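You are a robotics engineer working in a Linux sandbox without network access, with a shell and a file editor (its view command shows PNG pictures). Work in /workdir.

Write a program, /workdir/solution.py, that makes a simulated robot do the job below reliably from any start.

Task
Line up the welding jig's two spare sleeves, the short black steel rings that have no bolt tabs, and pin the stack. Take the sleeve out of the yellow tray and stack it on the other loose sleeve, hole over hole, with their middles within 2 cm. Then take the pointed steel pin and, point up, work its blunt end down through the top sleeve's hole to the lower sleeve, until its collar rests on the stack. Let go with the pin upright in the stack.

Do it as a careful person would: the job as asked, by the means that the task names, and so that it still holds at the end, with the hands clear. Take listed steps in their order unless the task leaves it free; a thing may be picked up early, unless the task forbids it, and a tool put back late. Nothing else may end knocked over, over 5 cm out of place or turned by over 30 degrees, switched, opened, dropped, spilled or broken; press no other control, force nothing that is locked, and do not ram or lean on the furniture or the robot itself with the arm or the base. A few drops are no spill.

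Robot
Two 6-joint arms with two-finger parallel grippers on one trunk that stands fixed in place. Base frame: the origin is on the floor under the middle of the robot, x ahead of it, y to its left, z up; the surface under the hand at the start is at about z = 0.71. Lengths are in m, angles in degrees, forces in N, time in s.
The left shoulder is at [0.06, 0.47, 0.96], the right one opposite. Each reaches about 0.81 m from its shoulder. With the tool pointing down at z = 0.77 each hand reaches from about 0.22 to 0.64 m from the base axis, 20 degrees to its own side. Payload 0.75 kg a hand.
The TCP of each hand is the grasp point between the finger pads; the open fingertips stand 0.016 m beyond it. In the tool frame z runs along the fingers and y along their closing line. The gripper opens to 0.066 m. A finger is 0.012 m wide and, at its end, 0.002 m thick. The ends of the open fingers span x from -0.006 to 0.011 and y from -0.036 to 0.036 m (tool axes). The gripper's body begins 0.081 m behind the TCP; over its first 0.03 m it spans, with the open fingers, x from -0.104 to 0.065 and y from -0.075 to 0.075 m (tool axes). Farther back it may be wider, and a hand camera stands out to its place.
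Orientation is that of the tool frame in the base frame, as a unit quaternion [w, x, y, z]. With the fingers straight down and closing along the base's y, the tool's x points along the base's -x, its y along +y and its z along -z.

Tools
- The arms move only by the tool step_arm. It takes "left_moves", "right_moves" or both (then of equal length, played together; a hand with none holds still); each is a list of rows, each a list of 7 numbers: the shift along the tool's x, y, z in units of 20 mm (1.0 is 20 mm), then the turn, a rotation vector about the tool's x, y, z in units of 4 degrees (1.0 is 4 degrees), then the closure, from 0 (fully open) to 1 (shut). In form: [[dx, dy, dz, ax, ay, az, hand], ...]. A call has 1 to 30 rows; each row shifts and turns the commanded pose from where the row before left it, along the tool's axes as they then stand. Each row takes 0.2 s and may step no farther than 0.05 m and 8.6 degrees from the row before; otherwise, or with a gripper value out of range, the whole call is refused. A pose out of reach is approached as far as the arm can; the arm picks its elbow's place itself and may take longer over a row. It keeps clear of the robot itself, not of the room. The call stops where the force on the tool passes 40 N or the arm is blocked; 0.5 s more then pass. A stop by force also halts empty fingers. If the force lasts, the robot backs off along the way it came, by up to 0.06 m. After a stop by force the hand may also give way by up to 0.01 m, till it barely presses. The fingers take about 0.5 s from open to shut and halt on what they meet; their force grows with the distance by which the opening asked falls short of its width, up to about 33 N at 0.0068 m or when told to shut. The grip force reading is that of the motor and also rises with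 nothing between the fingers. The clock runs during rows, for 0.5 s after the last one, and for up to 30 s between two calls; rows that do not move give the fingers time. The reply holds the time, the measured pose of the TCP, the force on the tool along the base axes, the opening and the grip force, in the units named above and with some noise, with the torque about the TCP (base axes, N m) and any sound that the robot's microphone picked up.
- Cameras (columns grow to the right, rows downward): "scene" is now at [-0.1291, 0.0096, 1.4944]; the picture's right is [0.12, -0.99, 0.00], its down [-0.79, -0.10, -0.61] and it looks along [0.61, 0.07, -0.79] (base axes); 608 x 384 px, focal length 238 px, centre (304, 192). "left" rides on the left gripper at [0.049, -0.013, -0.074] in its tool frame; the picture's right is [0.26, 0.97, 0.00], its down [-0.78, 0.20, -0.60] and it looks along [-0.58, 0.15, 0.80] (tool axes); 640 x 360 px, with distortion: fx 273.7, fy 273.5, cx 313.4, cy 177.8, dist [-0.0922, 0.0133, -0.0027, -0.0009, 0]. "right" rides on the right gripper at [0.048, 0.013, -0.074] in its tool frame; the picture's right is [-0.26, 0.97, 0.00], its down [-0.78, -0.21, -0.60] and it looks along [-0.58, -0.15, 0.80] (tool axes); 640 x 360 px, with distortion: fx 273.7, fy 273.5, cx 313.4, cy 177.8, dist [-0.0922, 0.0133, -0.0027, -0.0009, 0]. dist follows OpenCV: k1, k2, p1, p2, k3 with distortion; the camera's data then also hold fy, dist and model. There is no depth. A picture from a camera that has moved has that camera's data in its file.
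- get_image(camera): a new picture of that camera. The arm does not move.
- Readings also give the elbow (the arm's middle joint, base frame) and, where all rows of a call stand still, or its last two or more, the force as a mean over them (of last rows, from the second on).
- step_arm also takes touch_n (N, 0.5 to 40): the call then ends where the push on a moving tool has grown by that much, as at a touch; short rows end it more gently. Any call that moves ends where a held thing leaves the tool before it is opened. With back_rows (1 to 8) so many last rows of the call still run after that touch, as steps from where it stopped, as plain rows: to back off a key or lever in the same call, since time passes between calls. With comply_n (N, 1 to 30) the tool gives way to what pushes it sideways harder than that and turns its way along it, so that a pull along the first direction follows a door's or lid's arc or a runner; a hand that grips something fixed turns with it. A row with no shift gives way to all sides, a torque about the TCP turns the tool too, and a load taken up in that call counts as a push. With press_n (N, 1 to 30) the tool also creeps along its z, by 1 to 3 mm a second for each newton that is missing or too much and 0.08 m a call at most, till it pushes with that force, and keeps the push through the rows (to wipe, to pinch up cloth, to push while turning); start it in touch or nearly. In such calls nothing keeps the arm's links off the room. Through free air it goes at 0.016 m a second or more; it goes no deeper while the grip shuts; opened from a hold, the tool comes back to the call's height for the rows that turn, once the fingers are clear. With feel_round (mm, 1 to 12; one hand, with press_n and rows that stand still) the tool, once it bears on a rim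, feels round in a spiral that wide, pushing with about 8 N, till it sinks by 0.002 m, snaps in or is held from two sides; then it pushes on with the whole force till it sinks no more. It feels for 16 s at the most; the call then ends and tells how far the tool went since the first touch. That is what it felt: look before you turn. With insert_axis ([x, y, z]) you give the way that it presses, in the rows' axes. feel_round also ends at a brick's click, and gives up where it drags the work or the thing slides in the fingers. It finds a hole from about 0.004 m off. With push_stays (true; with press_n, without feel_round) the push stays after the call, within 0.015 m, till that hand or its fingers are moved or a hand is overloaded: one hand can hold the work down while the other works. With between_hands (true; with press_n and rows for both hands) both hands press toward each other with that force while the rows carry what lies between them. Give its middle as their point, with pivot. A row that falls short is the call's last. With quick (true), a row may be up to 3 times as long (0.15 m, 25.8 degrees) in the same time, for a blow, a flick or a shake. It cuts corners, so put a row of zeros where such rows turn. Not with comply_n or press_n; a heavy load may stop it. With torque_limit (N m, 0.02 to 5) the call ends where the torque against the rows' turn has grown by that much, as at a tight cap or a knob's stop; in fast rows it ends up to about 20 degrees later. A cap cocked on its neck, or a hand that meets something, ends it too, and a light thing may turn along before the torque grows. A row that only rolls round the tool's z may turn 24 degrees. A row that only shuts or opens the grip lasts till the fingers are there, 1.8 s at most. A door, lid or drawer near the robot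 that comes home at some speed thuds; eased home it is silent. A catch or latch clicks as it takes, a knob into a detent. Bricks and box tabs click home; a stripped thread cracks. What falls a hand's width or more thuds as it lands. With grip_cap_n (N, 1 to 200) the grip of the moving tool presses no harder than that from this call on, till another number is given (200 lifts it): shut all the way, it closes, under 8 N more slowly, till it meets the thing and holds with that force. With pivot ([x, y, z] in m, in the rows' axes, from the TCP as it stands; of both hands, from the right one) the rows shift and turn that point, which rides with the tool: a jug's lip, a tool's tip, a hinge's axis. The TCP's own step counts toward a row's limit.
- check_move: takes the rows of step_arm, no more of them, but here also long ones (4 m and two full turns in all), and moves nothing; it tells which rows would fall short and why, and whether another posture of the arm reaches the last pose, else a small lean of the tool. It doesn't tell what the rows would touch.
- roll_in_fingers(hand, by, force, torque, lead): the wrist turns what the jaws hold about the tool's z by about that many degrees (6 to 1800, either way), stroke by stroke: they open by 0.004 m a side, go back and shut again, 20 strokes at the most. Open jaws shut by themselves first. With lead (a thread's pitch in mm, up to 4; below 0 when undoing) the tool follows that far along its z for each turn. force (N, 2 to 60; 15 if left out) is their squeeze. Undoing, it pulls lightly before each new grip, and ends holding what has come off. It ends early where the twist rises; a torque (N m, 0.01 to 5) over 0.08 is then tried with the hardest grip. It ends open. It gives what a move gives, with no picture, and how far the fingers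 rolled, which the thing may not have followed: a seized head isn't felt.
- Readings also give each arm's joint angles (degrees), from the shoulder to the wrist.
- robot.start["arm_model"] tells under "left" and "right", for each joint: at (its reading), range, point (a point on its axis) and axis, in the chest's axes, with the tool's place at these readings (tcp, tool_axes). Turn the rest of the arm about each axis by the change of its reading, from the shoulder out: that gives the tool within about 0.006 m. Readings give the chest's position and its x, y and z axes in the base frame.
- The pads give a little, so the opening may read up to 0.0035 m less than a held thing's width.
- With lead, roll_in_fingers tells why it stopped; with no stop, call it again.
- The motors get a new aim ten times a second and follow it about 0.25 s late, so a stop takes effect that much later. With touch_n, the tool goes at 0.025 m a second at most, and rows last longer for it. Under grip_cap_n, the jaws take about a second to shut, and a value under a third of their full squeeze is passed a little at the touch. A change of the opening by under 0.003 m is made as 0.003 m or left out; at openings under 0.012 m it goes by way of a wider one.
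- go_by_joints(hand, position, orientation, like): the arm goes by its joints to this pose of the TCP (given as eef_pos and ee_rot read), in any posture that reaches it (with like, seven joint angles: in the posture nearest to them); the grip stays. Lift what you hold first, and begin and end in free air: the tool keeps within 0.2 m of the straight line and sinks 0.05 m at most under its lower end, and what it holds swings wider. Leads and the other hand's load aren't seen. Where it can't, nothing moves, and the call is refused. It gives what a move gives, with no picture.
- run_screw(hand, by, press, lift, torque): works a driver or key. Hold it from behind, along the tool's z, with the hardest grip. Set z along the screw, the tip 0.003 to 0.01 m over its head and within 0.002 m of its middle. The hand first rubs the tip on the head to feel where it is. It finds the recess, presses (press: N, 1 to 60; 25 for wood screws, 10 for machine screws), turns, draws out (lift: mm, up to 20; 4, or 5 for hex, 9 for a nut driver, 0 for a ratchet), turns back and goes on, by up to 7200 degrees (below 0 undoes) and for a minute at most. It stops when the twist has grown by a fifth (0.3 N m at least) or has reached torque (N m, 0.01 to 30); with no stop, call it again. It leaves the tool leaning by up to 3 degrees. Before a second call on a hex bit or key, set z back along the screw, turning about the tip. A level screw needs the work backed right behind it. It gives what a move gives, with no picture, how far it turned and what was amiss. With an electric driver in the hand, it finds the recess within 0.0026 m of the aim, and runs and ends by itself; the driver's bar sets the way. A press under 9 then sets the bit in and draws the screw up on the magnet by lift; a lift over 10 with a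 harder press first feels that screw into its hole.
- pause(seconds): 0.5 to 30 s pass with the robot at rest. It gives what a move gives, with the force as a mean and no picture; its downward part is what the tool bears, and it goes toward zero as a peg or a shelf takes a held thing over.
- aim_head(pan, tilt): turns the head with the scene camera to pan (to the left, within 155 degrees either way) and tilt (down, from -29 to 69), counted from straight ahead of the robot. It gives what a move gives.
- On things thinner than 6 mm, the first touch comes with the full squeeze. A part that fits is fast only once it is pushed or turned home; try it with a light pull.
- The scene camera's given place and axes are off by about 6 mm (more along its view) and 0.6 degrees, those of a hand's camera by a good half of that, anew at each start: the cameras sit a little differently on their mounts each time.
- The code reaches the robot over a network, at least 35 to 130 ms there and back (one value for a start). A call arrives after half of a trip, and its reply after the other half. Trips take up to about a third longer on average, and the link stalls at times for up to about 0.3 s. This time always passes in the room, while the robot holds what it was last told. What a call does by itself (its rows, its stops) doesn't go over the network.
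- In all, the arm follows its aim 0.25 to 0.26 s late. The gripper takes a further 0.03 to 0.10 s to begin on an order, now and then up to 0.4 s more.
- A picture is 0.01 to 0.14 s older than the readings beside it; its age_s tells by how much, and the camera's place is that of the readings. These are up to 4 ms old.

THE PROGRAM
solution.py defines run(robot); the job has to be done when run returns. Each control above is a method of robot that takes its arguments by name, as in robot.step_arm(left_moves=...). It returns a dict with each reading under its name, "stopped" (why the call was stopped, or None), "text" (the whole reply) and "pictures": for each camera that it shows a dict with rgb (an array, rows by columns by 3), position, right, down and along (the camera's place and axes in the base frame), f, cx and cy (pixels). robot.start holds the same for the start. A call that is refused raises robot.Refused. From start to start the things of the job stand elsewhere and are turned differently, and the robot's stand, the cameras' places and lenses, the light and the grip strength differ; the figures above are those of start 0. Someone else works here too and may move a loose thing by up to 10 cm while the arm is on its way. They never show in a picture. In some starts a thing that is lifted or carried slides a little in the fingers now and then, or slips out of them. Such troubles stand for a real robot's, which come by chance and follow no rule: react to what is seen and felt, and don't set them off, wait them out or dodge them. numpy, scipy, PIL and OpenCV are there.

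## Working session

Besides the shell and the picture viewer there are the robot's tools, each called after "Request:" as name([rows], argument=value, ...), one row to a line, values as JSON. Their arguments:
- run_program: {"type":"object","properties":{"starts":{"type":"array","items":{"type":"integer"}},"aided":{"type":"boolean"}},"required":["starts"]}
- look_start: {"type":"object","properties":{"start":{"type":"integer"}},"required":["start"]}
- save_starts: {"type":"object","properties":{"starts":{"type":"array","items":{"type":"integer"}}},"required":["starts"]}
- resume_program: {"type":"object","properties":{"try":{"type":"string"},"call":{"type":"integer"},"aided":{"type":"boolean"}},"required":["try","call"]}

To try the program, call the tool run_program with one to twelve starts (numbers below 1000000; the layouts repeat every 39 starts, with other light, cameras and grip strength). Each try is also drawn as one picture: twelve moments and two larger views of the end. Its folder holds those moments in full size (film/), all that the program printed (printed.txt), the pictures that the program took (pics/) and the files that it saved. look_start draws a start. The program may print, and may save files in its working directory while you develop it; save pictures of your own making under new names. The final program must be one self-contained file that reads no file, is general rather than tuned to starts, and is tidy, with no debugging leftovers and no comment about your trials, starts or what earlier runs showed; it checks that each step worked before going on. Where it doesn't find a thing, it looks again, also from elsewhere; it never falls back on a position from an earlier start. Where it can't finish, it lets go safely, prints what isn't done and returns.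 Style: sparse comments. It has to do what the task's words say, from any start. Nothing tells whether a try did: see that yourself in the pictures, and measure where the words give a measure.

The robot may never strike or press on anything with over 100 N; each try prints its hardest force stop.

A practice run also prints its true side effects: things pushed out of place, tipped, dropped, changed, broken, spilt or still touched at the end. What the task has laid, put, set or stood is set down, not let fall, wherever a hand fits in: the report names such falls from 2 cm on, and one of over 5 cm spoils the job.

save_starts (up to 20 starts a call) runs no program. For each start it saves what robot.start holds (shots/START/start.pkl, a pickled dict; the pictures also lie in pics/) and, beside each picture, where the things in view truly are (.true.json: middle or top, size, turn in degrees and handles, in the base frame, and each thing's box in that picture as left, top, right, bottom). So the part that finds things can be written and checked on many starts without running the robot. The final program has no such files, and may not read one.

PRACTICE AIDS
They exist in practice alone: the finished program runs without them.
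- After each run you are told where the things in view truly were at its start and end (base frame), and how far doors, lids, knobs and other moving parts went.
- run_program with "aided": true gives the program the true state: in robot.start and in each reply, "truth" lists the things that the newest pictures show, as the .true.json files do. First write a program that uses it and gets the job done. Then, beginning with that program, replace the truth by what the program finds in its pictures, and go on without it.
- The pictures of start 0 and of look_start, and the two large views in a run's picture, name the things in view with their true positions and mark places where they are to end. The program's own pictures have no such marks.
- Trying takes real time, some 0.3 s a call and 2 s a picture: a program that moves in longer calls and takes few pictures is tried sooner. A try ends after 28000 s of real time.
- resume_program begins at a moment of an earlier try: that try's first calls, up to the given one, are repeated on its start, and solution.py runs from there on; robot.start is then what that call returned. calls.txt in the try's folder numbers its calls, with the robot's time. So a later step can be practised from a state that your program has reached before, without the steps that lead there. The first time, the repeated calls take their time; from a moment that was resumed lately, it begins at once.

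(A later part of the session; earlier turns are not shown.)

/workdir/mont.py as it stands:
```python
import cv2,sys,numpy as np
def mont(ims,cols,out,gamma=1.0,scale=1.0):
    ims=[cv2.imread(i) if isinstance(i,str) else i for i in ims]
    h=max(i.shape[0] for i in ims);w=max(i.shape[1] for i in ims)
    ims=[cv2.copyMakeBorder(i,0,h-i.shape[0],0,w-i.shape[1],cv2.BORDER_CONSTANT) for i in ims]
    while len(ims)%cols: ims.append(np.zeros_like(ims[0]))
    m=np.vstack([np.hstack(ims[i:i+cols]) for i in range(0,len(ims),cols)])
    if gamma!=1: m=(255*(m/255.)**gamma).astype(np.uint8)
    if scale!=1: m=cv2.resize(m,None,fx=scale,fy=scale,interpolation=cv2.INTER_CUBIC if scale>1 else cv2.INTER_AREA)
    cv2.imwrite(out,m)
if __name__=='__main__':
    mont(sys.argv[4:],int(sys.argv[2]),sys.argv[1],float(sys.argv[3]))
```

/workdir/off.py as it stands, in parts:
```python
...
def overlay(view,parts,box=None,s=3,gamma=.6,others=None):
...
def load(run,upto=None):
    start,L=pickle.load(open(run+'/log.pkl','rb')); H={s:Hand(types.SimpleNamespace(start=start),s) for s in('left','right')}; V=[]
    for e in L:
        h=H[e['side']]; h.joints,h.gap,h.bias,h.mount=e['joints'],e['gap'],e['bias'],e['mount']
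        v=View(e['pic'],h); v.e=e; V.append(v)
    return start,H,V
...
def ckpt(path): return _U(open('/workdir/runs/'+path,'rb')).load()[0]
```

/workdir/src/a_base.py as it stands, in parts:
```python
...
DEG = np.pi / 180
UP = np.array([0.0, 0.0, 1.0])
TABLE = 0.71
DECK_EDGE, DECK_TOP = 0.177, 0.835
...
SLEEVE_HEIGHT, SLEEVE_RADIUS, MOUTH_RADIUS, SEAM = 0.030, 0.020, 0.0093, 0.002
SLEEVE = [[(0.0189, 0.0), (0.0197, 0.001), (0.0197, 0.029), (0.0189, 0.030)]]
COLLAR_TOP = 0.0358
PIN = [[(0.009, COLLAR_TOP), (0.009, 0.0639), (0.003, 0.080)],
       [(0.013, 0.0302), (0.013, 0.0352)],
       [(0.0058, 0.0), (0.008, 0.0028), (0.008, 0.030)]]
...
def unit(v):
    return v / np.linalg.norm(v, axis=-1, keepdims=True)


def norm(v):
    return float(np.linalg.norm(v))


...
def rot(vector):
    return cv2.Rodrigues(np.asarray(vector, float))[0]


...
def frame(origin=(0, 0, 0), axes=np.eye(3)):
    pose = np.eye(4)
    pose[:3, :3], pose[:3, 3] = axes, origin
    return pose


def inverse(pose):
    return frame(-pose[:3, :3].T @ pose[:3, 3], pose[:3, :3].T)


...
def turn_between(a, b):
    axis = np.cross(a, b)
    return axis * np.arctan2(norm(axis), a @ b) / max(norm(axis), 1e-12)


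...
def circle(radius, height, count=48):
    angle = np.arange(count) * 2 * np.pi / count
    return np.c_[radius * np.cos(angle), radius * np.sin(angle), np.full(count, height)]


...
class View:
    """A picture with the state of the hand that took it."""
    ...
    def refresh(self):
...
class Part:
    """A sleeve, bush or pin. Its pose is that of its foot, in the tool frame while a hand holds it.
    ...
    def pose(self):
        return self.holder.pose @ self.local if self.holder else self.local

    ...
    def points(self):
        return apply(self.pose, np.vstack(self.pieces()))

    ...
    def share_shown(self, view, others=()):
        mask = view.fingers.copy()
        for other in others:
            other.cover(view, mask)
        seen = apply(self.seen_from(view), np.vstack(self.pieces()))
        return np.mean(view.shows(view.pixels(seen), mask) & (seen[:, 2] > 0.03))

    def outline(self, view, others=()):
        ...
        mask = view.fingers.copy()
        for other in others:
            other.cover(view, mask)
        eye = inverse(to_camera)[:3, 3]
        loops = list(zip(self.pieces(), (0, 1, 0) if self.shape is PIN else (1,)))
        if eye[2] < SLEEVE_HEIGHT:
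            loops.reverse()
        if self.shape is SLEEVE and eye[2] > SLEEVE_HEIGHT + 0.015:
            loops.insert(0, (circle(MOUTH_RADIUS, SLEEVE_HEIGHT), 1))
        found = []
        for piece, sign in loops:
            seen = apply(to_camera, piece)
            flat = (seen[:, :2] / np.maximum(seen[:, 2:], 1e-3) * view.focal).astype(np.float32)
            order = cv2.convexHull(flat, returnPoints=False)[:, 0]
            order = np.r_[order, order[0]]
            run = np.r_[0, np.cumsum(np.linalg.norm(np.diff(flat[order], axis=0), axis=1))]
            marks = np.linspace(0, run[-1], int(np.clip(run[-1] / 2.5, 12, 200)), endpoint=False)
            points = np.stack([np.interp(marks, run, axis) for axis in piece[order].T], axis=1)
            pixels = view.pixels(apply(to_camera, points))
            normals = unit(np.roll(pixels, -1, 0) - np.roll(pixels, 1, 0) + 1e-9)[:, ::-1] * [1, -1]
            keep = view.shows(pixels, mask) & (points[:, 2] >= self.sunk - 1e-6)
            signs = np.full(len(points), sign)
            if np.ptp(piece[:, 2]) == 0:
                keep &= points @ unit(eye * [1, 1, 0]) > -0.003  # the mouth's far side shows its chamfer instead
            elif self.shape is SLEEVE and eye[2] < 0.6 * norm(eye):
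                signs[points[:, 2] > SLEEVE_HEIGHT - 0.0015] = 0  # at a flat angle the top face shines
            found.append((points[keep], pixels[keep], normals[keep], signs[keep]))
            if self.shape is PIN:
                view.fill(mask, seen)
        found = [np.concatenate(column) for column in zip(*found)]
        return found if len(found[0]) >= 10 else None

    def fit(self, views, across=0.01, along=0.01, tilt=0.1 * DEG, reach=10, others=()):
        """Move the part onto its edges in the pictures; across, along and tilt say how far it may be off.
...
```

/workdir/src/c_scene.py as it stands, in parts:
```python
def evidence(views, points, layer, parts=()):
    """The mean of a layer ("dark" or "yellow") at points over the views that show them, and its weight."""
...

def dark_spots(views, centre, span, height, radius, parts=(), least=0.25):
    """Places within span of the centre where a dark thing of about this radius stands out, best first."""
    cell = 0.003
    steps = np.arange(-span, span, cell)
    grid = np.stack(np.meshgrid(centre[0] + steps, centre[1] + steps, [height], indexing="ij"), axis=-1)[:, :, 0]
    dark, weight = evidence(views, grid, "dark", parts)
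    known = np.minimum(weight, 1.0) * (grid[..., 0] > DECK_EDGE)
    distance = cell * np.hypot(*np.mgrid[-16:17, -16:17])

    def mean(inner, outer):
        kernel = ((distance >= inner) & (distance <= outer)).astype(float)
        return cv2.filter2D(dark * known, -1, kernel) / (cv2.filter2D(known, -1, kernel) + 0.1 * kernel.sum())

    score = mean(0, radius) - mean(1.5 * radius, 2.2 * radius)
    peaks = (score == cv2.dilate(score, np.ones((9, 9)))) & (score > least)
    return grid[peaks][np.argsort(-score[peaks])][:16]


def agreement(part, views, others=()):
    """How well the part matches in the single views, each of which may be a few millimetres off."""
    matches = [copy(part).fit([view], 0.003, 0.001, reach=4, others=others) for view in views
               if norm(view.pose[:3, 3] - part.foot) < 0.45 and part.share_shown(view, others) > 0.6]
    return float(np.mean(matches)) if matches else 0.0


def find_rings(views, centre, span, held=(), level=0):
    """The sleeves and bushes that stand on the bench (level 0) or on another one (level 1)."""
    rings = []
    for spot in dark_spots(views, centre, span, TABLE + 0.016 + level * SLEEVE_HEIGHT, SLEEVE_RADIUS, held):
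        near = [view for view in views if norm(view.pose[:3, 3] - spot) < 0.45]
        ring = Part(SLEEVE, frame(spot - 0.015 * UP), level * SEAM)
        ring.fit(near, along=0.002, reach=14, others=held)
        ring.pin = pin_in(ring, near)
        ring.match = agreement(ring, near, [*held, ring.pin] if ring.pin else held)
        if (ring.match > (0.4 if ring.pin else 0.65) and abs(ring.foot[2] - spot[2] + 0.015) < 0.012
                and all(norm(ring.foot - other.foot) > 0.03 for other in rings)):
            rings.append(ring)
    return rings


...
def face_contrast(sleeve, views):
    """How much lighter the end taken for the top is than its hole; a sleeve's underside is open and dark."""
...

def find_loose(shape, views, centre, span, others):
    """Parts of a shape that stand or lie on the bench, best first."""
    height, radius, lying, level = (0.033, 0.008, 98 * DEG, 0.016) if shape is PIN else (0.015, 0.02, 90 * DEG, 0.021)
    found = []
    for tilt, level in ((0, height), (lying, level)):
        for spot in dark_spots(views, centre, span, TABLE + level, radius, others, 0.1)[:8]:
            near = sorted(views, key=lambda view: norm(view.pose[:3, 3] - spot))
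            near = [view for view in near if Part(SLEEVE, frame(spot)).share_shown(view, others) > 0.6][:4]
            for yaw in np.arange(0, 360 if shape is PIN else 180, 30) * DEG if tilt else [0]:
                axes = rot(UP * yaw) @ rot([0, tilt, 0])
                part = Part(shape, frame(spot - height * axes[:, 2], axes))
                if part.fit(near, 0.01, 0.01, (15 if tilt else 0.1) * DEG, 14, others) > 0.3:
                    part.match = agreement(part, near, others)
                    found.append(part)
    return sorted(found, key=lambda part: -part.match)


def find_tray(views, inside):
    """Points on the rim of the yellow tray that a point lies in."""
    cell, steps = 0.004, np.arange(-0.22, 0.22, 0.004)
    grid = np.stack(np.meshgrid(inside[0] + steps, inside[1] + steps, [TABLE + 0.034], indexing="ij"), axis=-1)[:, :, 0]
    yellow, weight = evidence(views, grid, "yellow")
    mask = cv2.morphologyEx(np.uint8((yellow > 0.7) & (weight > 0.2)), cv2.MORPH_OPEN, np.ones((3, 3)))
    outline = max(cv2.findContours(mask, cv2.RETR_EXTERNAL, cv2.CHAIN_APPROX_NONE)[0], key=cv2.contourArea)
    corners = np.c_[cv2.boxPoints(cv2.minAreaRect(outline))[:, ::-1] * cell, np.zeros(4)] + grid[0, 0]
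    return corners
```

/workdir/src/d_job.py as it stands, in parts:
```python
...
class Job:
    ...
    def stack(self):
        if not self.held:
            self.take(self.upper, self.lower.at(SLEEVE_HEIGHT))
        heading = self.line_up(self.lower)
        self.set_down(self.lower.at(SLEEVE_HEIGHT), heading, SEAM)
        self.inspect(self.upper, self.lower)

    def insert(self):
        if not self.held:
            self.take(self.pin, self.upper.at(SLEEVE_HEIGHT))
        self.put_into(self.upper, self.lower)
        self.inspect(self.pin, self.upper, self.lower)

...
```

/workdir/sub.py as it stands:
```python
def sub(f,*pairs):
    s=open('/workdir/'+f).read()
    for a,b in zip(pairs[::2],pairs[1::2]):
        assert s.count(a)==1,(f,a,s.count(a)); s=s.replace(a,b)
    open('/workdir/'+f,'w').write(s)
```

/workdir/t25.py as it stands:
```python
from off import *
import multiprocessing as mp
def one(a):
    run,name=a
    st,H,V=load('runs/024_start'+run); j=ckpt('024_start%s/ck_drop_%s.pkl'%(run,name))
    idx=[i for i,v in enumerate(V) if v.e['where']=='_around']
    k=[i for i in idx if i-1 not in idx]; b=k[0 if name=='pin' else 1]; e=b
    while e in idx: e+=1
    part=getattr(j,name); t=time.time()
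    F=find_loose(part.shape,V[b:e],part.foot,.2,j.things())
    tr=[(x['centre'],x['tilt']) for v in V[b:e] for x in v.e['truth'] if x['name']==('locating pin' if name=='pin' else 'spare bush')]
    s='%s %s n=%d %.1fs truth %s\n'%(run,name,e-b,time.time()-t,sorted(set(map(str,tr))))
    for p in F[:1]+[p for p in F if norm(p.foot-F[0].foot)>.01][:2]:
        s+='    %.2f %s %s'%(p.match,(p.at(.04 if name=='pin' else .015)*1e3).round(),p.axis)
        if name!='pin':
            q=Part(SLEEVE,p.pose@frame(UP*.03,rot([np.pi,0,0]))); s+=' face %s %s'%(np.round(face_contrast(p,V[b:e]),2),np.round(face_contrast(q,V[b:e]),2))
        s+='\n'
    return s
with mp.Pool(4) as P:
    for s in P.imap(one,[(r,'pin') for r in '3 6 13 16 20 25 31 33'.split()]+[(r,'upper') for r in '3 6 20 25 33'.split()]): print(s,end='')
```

View /workdir/v/a.png

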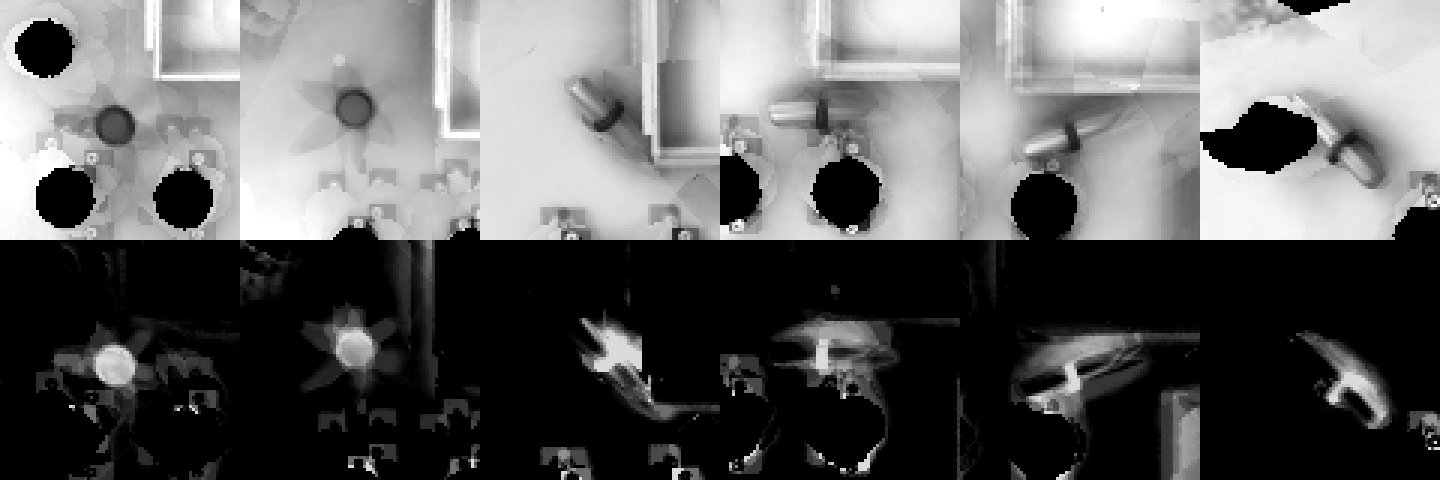

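```bash
cd /workdir; python3 - <<'P'
s=open('src/c_scene.py').read()
a=s.index('def dark_spots');b=s.index('def agreement')
s=s[:a]+'''class TopView:
    """A layer of the pictures as it would look from above, if all of it lay at one height over the bench."""

    CELL = 0.002
    X, Y = np.mgrid[-23:24, -23:24] * CELL

    def __init__(self, views, layer, centre, span, height, parts=()):
        steps = np.arange(-span, span, self.CELL)
        self.grid = np.stack(np.meshgrid(centre[0] + steps, centre[1] + steps, [TABLE + height]), axis=-1)[:, :, 0].swapaxes(0, 1)
        self.values, weight = evidence(views, self.grid, layer, parts)
        self.known = np.minimum(weight, 1.0) * (self.grid[..., 0] > DECK_EDGE)

    def mean(self, region):
        """The mean over a region of (X, Y) around each place; what is unseen counts as zero in part."""
        kernel = region.astype(float)
        return cv2.filter2D(self.values * self.known, -1, kernel) / (cv2.filter2D(self.known, -1, kernel) + 0.1 * kernel.sum())

    def peaks(self, score, least, count):
        cells = np.argwhere((score == cv2.dilate(score, np.ones((13, 13)))) & (score > least))
        return sorted(map(tuple, cells), key=lambda cell: -score[cell])[:count]


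def dark_spots(views, centre, span, height, radius, parts, count):
    """Places where a dark thing of about this radius stands out, best first."""
    top = TopView(views, "dark", centre, span, height, parts)
    distance = np.hypot(top.X, top.Y) / radius
    score = top.mean(distance <= 1) - top.mean((distance >= 1.5) & (distance <= 2.2))
    return [top.grid[cell] for cell in top.peaks(score, 0.25, count)]


def dark_bands(views, centre, span, parts):
    """Places where a thin dark band crosses something lighter, as on a lying pin, each with its direction."""
    top = TopView(views, "shade", centre, span, 0.02, parts)
    yaws, scores = np.arange(0, 180, 15) * DEG, []
    for yaw in yaws:
        along, across = top.X * np.cos(yaw) + top.Y * np.sin(yaw), np.abs(top.Y * np.cos(yaw) - top.X * np.sin(yaw))
        sides = np.minimum(*(top.mean((np.abs(along - end) < 0.006) & (across < 0.007)) for end in (-0.012, 0.012)))
        scores.append(sides / (top.mean((np.abs(along) < 0.0025) & (across < 0.011)) + 0.05) * (top.known > 0.5))
    return [(top.grid[cell], yaws[np.argmax(scores, axis=0)[cell]]) for cell in top.peaks(np.max(scores, axis=0), 1.1, 10)]


'''+s[b:]
s=s.replace("dark_spots(views, centre, span, TABLE + 0.016 + level * SLEEVE_HEIGHT, SLEEVE_RADIUS, held)","dark_spots(views, centre, span, 0.016 + level * SLEEVE_HEIGHT, SLEEVE_RADIUS, held, 16)")
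a=s.index('def find_loose');b=s.index('def find_tray')
s=s[:a]+'''def find_loose(shape, views, centre, span, others):
    """Parts of a shape that stand or lie on the bench, best first."""
    if shape is PIN:
        height = 0.033
        guesses = [(spot, 0, 0) for spot in dark_spots(views, centre, span, height, 0.013, others, 5)]
        guesses += [(spot - 0.006 * UP, yaw + back, 98 * DEG)
                    for spot, yaw in dark_bands(views, centre, span, others) for back in (0, np.pi)]
    else:
        height, spots = 0.015, dark_spots(views, centre, span, 0.02, SLEEVE_RADIUS, others, 6)
        guesses = [(spot - 0.004 * UP, 0, 0) for spot in spots]
        guesses += [(spot, yaw * DEG, 90 * DEG) for spot in spots for yaw in range(0, 180, 30)]
    found = []
    for spot, yaw, tilt in guesses:
        axes = rot(UP * yaw) @ rot([0, tilt, 0])
        part = Part(shape, frame(spot - height * axes[:, 2], axes))
        near = sorted(views, key=lambda view: norm(view.pose[:3, 3] - spot))
        near = [view for view in near if part.share_shown(view, others) > 0.6][:4]
        if len(near) > 1 and part.fit(near, 0.01, 0.01, (15 if tilt else 0.1) * DEG, 14, others) > 0.3:
            part.match = agreement(part, near, others)
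            found.append(part)
    return sorted(found, key=lambda part: -part.match)


def find_tray(views, inside):
    """Points on the walls of the yellow tray that a point lies in."""
    top = TopView(views, "yellow", inside, 0.22, 0.034)
    mask = cv2.morphologyEx(np.uint8((top.values > 0.7) & (top.known > 0.2)), cv2.MORPH_OPEN, np.ones((5, 5)))
    outline = max(cv2.findContours(mask, cv2.RETR_EXTERNAL, cv2.CHAIN_APPROX_NONE)[0], key=cv2.contourArea)
    corners = np.c_[cv2.boxPoints(cv2.minAreaRect(outline))[:, ::-1] * top.CELL, np.zeros(4)] + top.grid[0, 0]
    return corners
'''
open('src/c_scene.py','w').write(s)
P
sed -i 's/mp.Pool(4)/mp.Pool(2)/' t25.py; OMP_NUM_THREADS=1 python3 t25.py; cat > t27.py <<'P'
from off import *
for d in sorted(glob.glob('runs/023_*'))+sorted(glob.glob('runs/021_*')):
    st,H,V=load(d); h=H['left']; e=V[-1].e if len(V)>12 else None
    if not e: continue
    h.bias,h.mount=e['bias'],e['mount']
    for v in V[:12]: v.refresh()
    j=ckpt(d[5:]+'/ck_25.pkl'); c=find_tray(V[:12],j.upper.foot)
    print(d,((c.mean(0)-j.upper.foot)*1e3).round()[:2],np.linalg.norm(c-np.roll(c,1,0),axis=1)[:2]*1e3,np.degrees(np.arctan2(*(c[1]-c[0])[1::-1])).round(1)%90,'face %.1f %.1f'%(face_contrast(j.upper,V[:12])[0],face_contrast(j.lower,V[:12])[0]),
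       ' '.join('%.1f'%face_contrast(Part(SLEEVE,v.e['fits'][0][1]),[v])[0] for v in V[12:22] if v.e['where']=='take' and v.e['fits'] and v.e['fits'][0][0]=='sleeve'))
P
python3 t27.py
```

```text
3 pin n=5 1.2s truth ['([0.431, 0.084, 0.75], 0)']
    0.93 [434.  80. 750.] [-0.  0.  1.]
    0.49 [473. 254. 716.] [ 0.67 -0.71 -0.21]
    0.36 [470. 257. 725.] [-0.46  0.88 -0.13]
6 pin n=3 0.6s truth ['([0.463, -0.06, 0.722], 98)']
    0.86 [477. -51. 724.] [-0.65 -0.75 -0.14]
    0.43 [523.  10. 721.] [ 0.11 -0.95 -0.31]
    0.41 [487. -44. 725.] [ 0.64  0.76 -0.08]
13 pin n=5 1.0s truth ['([0.331, 0.001, 0.75], 0)']
    0.96 [323.  -4. 747.] [ 0. -0.  1.]
    0.41 [413. 195. 742.] [-0.  0.  1.]
    0.38 [414. 195. 728.] [-0.03  0.99 -0.1 ]
16 pin n=3 0.5s truth ['([0.429, 0.134, 0.722], 98)']
    0.92 [433. 142. 719.] [ 0.74  0.66 -0.14]
    0.46 [428. 136. 715.] [-0.65 -0.71 -0.26]
    0.39 [673. -17. 717.] [ 0.39  0.85 -0.36]
20 pin n=5 0.9s truth ['([0.47, 0.097, 0.75], 0)']
    0.86 [466.  93. 748.] [-0.  0.  1.]
    0.36 [662. 122. 725.] [0.01 0.99 0.13]
    0.31 [629. 274. 716.] [-0.41 -0.89 -0.22]
25 pin n=4 0.9s truth ['([0.481, 0.118, 0.722], 98)']
    0.91 [478. 110. 719.] [ 0.01  0.99 -0.14]
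    0.52 [478.  97. 720.] [ 0.02 -1.    0.05]
    0.50 [608. 243. 735.] [ 0.9  -0.36  0.24]
31 pin n=5 0.9s truth ['([0.432, 0.104, 0.722], 98)']
    0.69 [443. 104. 716.] [-0.27  0.94 -0.21]
    0.52 [447.  91. 720.] [ 0.31 -0.94  0.11]
    0.49 [627. 225. 715.] [ 0.27  0.83 -0.48]
33 pin n=5 0.9s truth ['([0.505, 0.101, 0.722], 98)']
    0.92 [510. 103. 719.] [ 0.95 -0.28 -0.15]
    0.58 [496. 106. 720.] [-0.96  0.23  0.15]
    0.39 [557. 222. 719.] [ 0.14 -0.98 -0.14]
3 upper n=3 0.9s truth ['([0.284, 0.225, 0.734], 90)', '([0.379, 0.036, 0.725], 0)']
    0.90 [289. 222. 734.] [ 0.97 -0.22  0.02] face [6.51 0.33] [1.07 0.21]
    0.84 [289. 222. 734.] [-0.97  0.23 -0.02] face [1. 0.] [6.57 0.33]
    0.52 [289. 223. 735.] [0.34 0.94 0.05] face [1.06 0.42] [1.04 0.57]
6 upper n=5 1.3s truth ['([0.314, 0.144, 0.729], 0)', '([0.46, -0.107, 0.725], 0)']
    0.99 [324. 152. 730.] [-0.  0.  1.] face [5.1  4.04] [1. 0.]
    0.43 [324. 152. 731.] [ 0.36  0.93 -0.03] face [1.19 0.8 ] [0.98 0.7 ]
    0.42 [323. 152. 731.] [ 0.86  0.49 -0.15] face [1.07 0.53] [1.   1.32]
20 upper n=5 1.0s truth ['([0.286, 0.229, 0.734], 90)', '([0.41, 0.067, 0.725], 0)']
    0.42 [502. 305. 732.] [-0.2   0.98  0.08] face [1. 0.] [1. 0.]
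    0.40 [495. 296. 737.] [ 0.29  0.93 -0.2 ] face [1. 0.] [1. 0.]
    0.40 [499. 299. 734.] [ 0.08  1.   -0.06] face [1. 0.] [1. 0.]
25 upper n=5 2.0s truth ['([0.322, 0.2, 0.729], 0)', '([0.421, -0.009, 0.725], 0)']
    0.96 [321. 194. 726.] [-0.  0.  1.] face [4.24 4.08] [1. 0.]
    0.49 [319. 193. 729.] [ 0.61  0.77 -0.2 ] face [1.23 0.48] [0.99 1.17]
    0.44 [320. 193. 728.] [ 0.91  0.4  -0.13] face [1.06 0.31] [1.06 1.37]
33 upper n=5 1.7s truth ['([0.346, 0.318, 0.729], 0)', '([0.352, -0.008, 0.725], 0)']
    0.91 [349. 319. 725.] [-0.  0.  1.] face [3.32 4.16] [1. 0.]
    0.63 [571. 436. 717.] [ 0.07  0.99 -0.1 ] face [1. 0.] [1. 0.]
    0.55 [501. 116. 718.] [0.89 0.46 0.05] face [1. 0.] [1. 0.]
runs/023_start0 [20.  1.] [196. 150.] 0.0 face 2.1 7.0 4.4 4.7 6.1 1.7 1.3 1.1
runs/023_start11 [36.  1.] [168. 150.] 0.0 face 2.6 5.3 1.8 2.8 2.4
runs/023_start12 [37.  1.] [166. 150.] 0.0 face 3.2 4.6 3.5 4.6 4.5
runs/023_start14 [20.  0.] [200.54 152.85] 1.4000000000000057 face 2.7 6.8 8.0 13.6 17.0
runs/023_start15 [20.  1.] [196. 150.] 0.0 face 3.1 6.1 11.8 19.8 25.7
runs/023_start16 [19.  1.] [194. 150.] 0.0 face 2.4 8.0 15.5 25.4 28.6
runs/023_start17 [20.  1.] [196. 150.] 0.0 face 2.3 2.0 3.4 4.7 6.0
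runs/023_start19 [34.  1.] [172. 150.] 0.0 face 3.2 13.7 7.4 11.4 12.9
runs/023_start24 [20.  1.] [196. 150.] 0.0 face 2.1 12.1 5.9 9.4 9.7
runs/023_start28 [20.  1.] [196. 150.] 0.0 face 3.6 15.4 19.6 22.4 22.6
runs/023_start38 [20.  1.] [196. 150.] 0.0 face 2.8 5.0 5.3 8.0 11.0
runs/023_start6 [20.  0.] [200. 152.] 0.0 face 3.4 15.4 23.1 27.1 1.0
runs/021_start0 [20.  1.] [199.15 151.94] 1.0 face 2.3 7.0 3.8 4.4 4.4 1.0
runs/021_start10 [34.  0.] [172. 152.] 0.0 face 3.0 12.8 3.3 4.2 3.2 1.0
runs/021_start19 [34.  1.] [172. 150.] 0.0 face 3.5 14.0 10.9 13.9 13.5 4.4 24.0
runs/021_start2 [32.  0.] [172. 152.] 0.0 face 2.6 11.6 5.9 7.1 7.9 1.0
runs/021_start30 [20.  1.] [196. 150.] 0.0 face 3.2 5.8 6.7 7.4 8.7 1.0
runs/021_start36 [19. -1.] [152.65 196.31] 88.5 face 1.8 12.2 13.2 19.0 27.5 1.0
runs/021_start4 [20.  1.] [196. 150.] 0.0 face 2.2 3.3 5.0 7.6 9.8 1.0
runs/021_start5 [22.  3.] [196. 146.] 0.0 face 2.6 10.6 7.7 17.9 26.1 1.0
runs/021_start7 [20.  1.] [196. 150.] 0.0 face 1.8 5.2 5.8 7.9 11.5 1.0
runs/021_start8 [20.  1.] [196. 150.] 0.0 face 2.6 6.5 5.5 12.3 19.5 1.0
runs/021_start9 [19. -2.] [152.51 196.36] 88.69999999999999 face 1.5 4.0 3.6 4.2 4.6 1.0
```

```bash
cd /workdir; python3 - <<'P'
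from off import *
st,H,V=load('runs/023_start14'); v=V[15]; h=v.hand; h.joints,h.bias,h.mount=v.e['joints'],v.e['bias'],v.e['mount']
ims=[]
for f in (v.e['fits'][0],V[16].e['fits'][-2]):
    p=Part(SLEEVE,f[1]); p.holder=h; print(f[3],f[1][:3,3]); ims.append(overlay(v,[p],(200,20,440,220),s=3))
v=V[16]
for f in (v.e['fits'][0],):
    p=Part(SLEEVE,f[1]); p.holder=h; print(f[3],f[1][:3,3]); ims.append(overlay(v,[p],(200,20,440,220),s=3))
print([(round(f[3],2),(f[1][:3,3]*1e3).round(1)) for f in V[15].e['fits']])
cv2.imwrite('v/a.png',np.hstack(ims))
P
```

```text
0.650887573964497 [ 0.01 -0.    0.02]
0.9047619047619048 [ 0.01 -0.    0.02]
0.6857142857142857 [ 0.01 -0.    0.03]
[(0.65, array([10.7, -0.3, 20.2])), (0.66, array([10.7, -0.3, 20.2])), (0.66, array([11.4, -0. , 26. ])), (0.67, array([11.4, -0. , 26. ])), (0.14, array([17.9, -0.7, 42.1])), (0.66, array([10.7, -0.3, 20.2]))]
```

View /workdir/v/a.png

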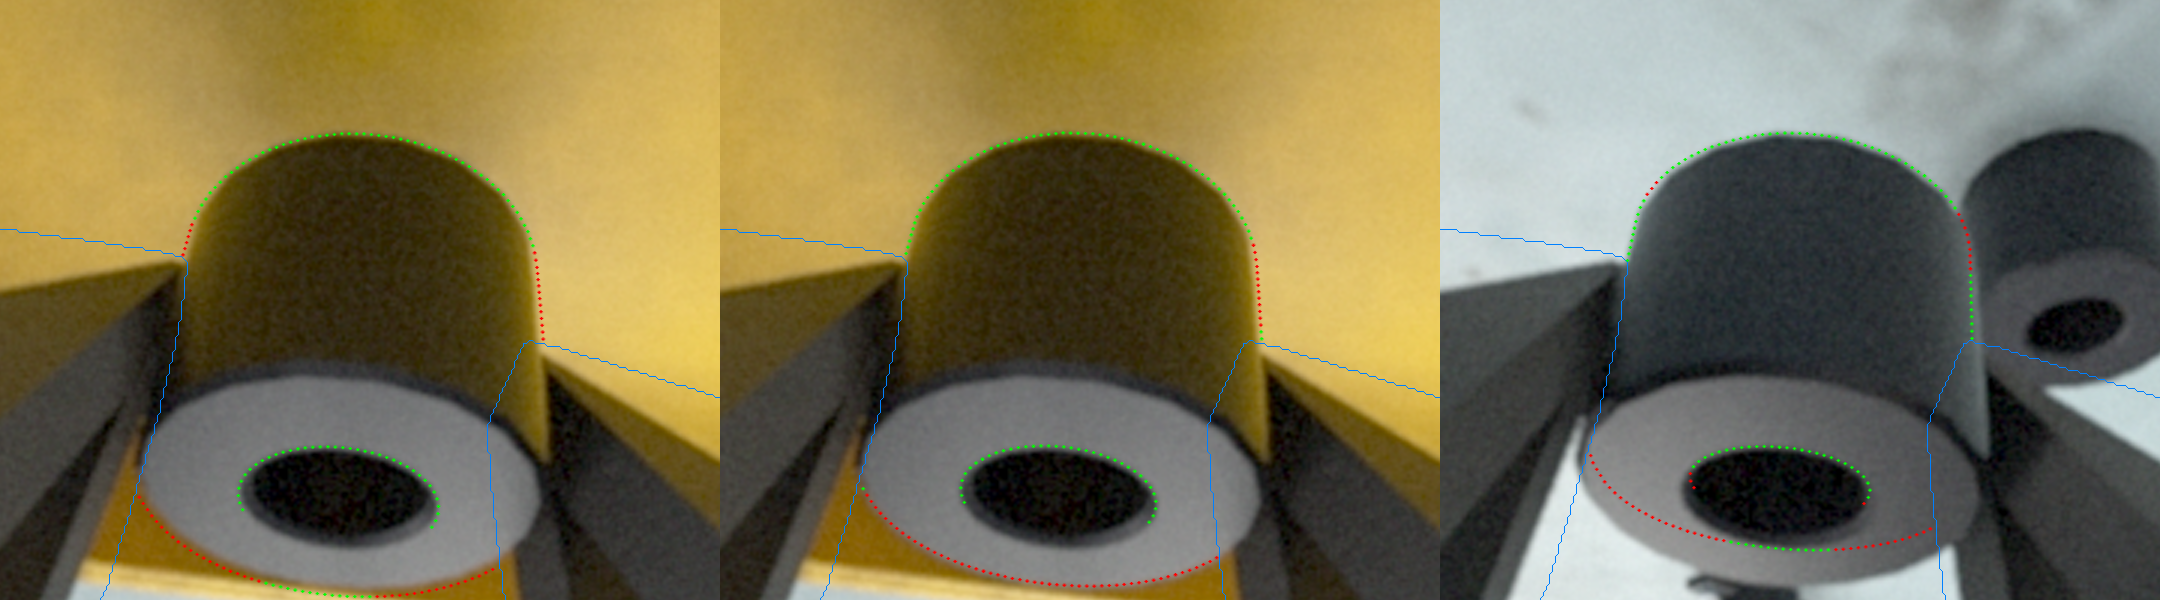

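```bash
cd /workdir; python3 - <<'P'
from sub import sub
sub('src/a_base.py',
'''            loops.insert(0, (circle(MOUTH_RADIUS, SLEEVE_HEIGHT), 1))
''','''            loops += [(circle(MOUTH_RADIUS, SLEEVE_HEIGHT), 1)] + FACE
''',
'''                keep &= points @ unit(eye * [1, 1, 0]) > -0.003  # the mouth's far side shows its chamfer instead
            elif self.shape is SLEEVE and eye[2] < 0.6 * norm(eye):
                signs[points[:, 2] > SLEEVE_HEIGHT - 0.0015] = 0  # at a flat angle the top face shines
''','''                keep &= unit(points[:, :2]) @ unit(eye[:2]) > (-0.3 if sign > 0 else 0.4)  # near sides are sharp
            elif self.shape is SLEEVE:
                signs[points[:, 2] > SLEEVE_HEIGHT - 0.0015] = 0  # the top face may outshine what lies behind it
''', 'COLLAR_TOP = 0.0358','FACE = []\nCOLLAR_TOP = 0.0358')
P
cat > t28.py <<'P'
from off import *
D=[]
for d in sorted(glob.glob('runs/023_*'))[1:]:
    st,H,V=load(d); last=None
    for v in V[12:]:
        if v.e['where'] not in('take','hoist','line_up'): continue
        fs=[f for f in v.e['fits'] if f[0]=='sleeve']
        if not fs or any(f[0]=='pin' for f in v.e['fits']): continue
        if v.e['where']=='take': last=(v.tool,fs[-1][1]); cam=inverse(v.pose)@fs[-1][1]; held=False
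        elif v.e['where']=='hoist': cam=inverse(v.e['mount'])@inverse(last[0])@last[1]; held=True
        else: continue
        w=View(v.e['pic']); w.pose=np.eye(4); w.fingers=v.fingers; D.append((w,cam,held))
for face in ([],[(circle(.0186,.03),0)],[(circle(.0186,.03),-1)],[(circle(.0189,.03),-1)],[(circle(.0183,.03),-1)]):
    FACE[:]=face; R=[]
    for w,cam,held in D:
        p=Part(SLEEVE,cam.copy()); m=p.fit([w],.003,.005,4*DEG,5); R.append(np.r_[held,m,np.degrees(turn_between(cam[:3,2],p.axis))[:2],(p.foot-cam[:3,3])*1e3])
    R=np.array(R)
    for h in (0,1):
        r=R[R[:,0]==h][:,1:]; print(len(face) and (face[0][0][0,0],face[0][1]),h,'min m %.2f'%r[:,0].min(),'mean',r.mean(0),'sd',r.std(0))
P
python3 t28.py
```

```text
0 0 min m 0.71 mean [ 0.91 -0.05 -0.09 -0.06  0.    0.01] sd [0.08 0.57 0.13 0.06 0.17 0.17]
0 1 min m 0.84 mean [ 0.93 -0.22 -0.1   0.35 -0.71 -0.97] sd [0.04 0.4  0.18 0.66 0.79 0.78]
(np.float64(0.0186), 0) 0 min m 0.62 mean [ 0.89  0.25 -0.02 -0.04 -0.02 -0.05] sd [0.1  0.44 0.11 0.05 0.15 0.16]
(np.float64(0.0186), 0) 1 min m 0.69 mean [ 0.9   0.04 -0.07  0.36 -0.72 -1.06] sd [0.09 0.33 0.18 0.65 0.8  0.73]
(np.float64(0.0186), -1) 0 min m 0.59 mean [ 0.88  0.14 -0.05 -0.05 -0.01 -0.01] sd [0.12 0.61 0.15 0.06 0.15 0.22]
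(np.float64(0.0186), -1) 1 min m 0.68 mean [ 0.88  0.02 -0.07  0.36 -0.71 -1.06] sd [0.1  0.34 0.19 0.65 0.8  0.73]
(np.float64(0.0189), -1) 0 min m 0.59 mean [ 0.86  0.42 -0.   -0.05 -0.03 -0.09] sd [0.12 0.71 0.16 0.06 0.17 0.25]
(np.float64(0.0189), -1) 1 min m 0.63 mean [ 0.86  0.24 -0.08  0.35 -0.71 -1.16] sd [0.1  0.46 0.23 0.64 0.81 0.76]
(np.float64(0.0183), -1) 0 min m 0.57 mean [ 0.88 -0.11 -0.08 -0.06  0.02 -0.02] sd [0.12 0.43 0.12 0.05 0.14 0.17]
(np.float64(0.0183), -1) 1 min m 0.72 mean [ 0.89 -0.17 -0.08  0.35 -0.71 -1.01] sd [0.09 0.28 0.17 0.65 0.79 0.72]
```

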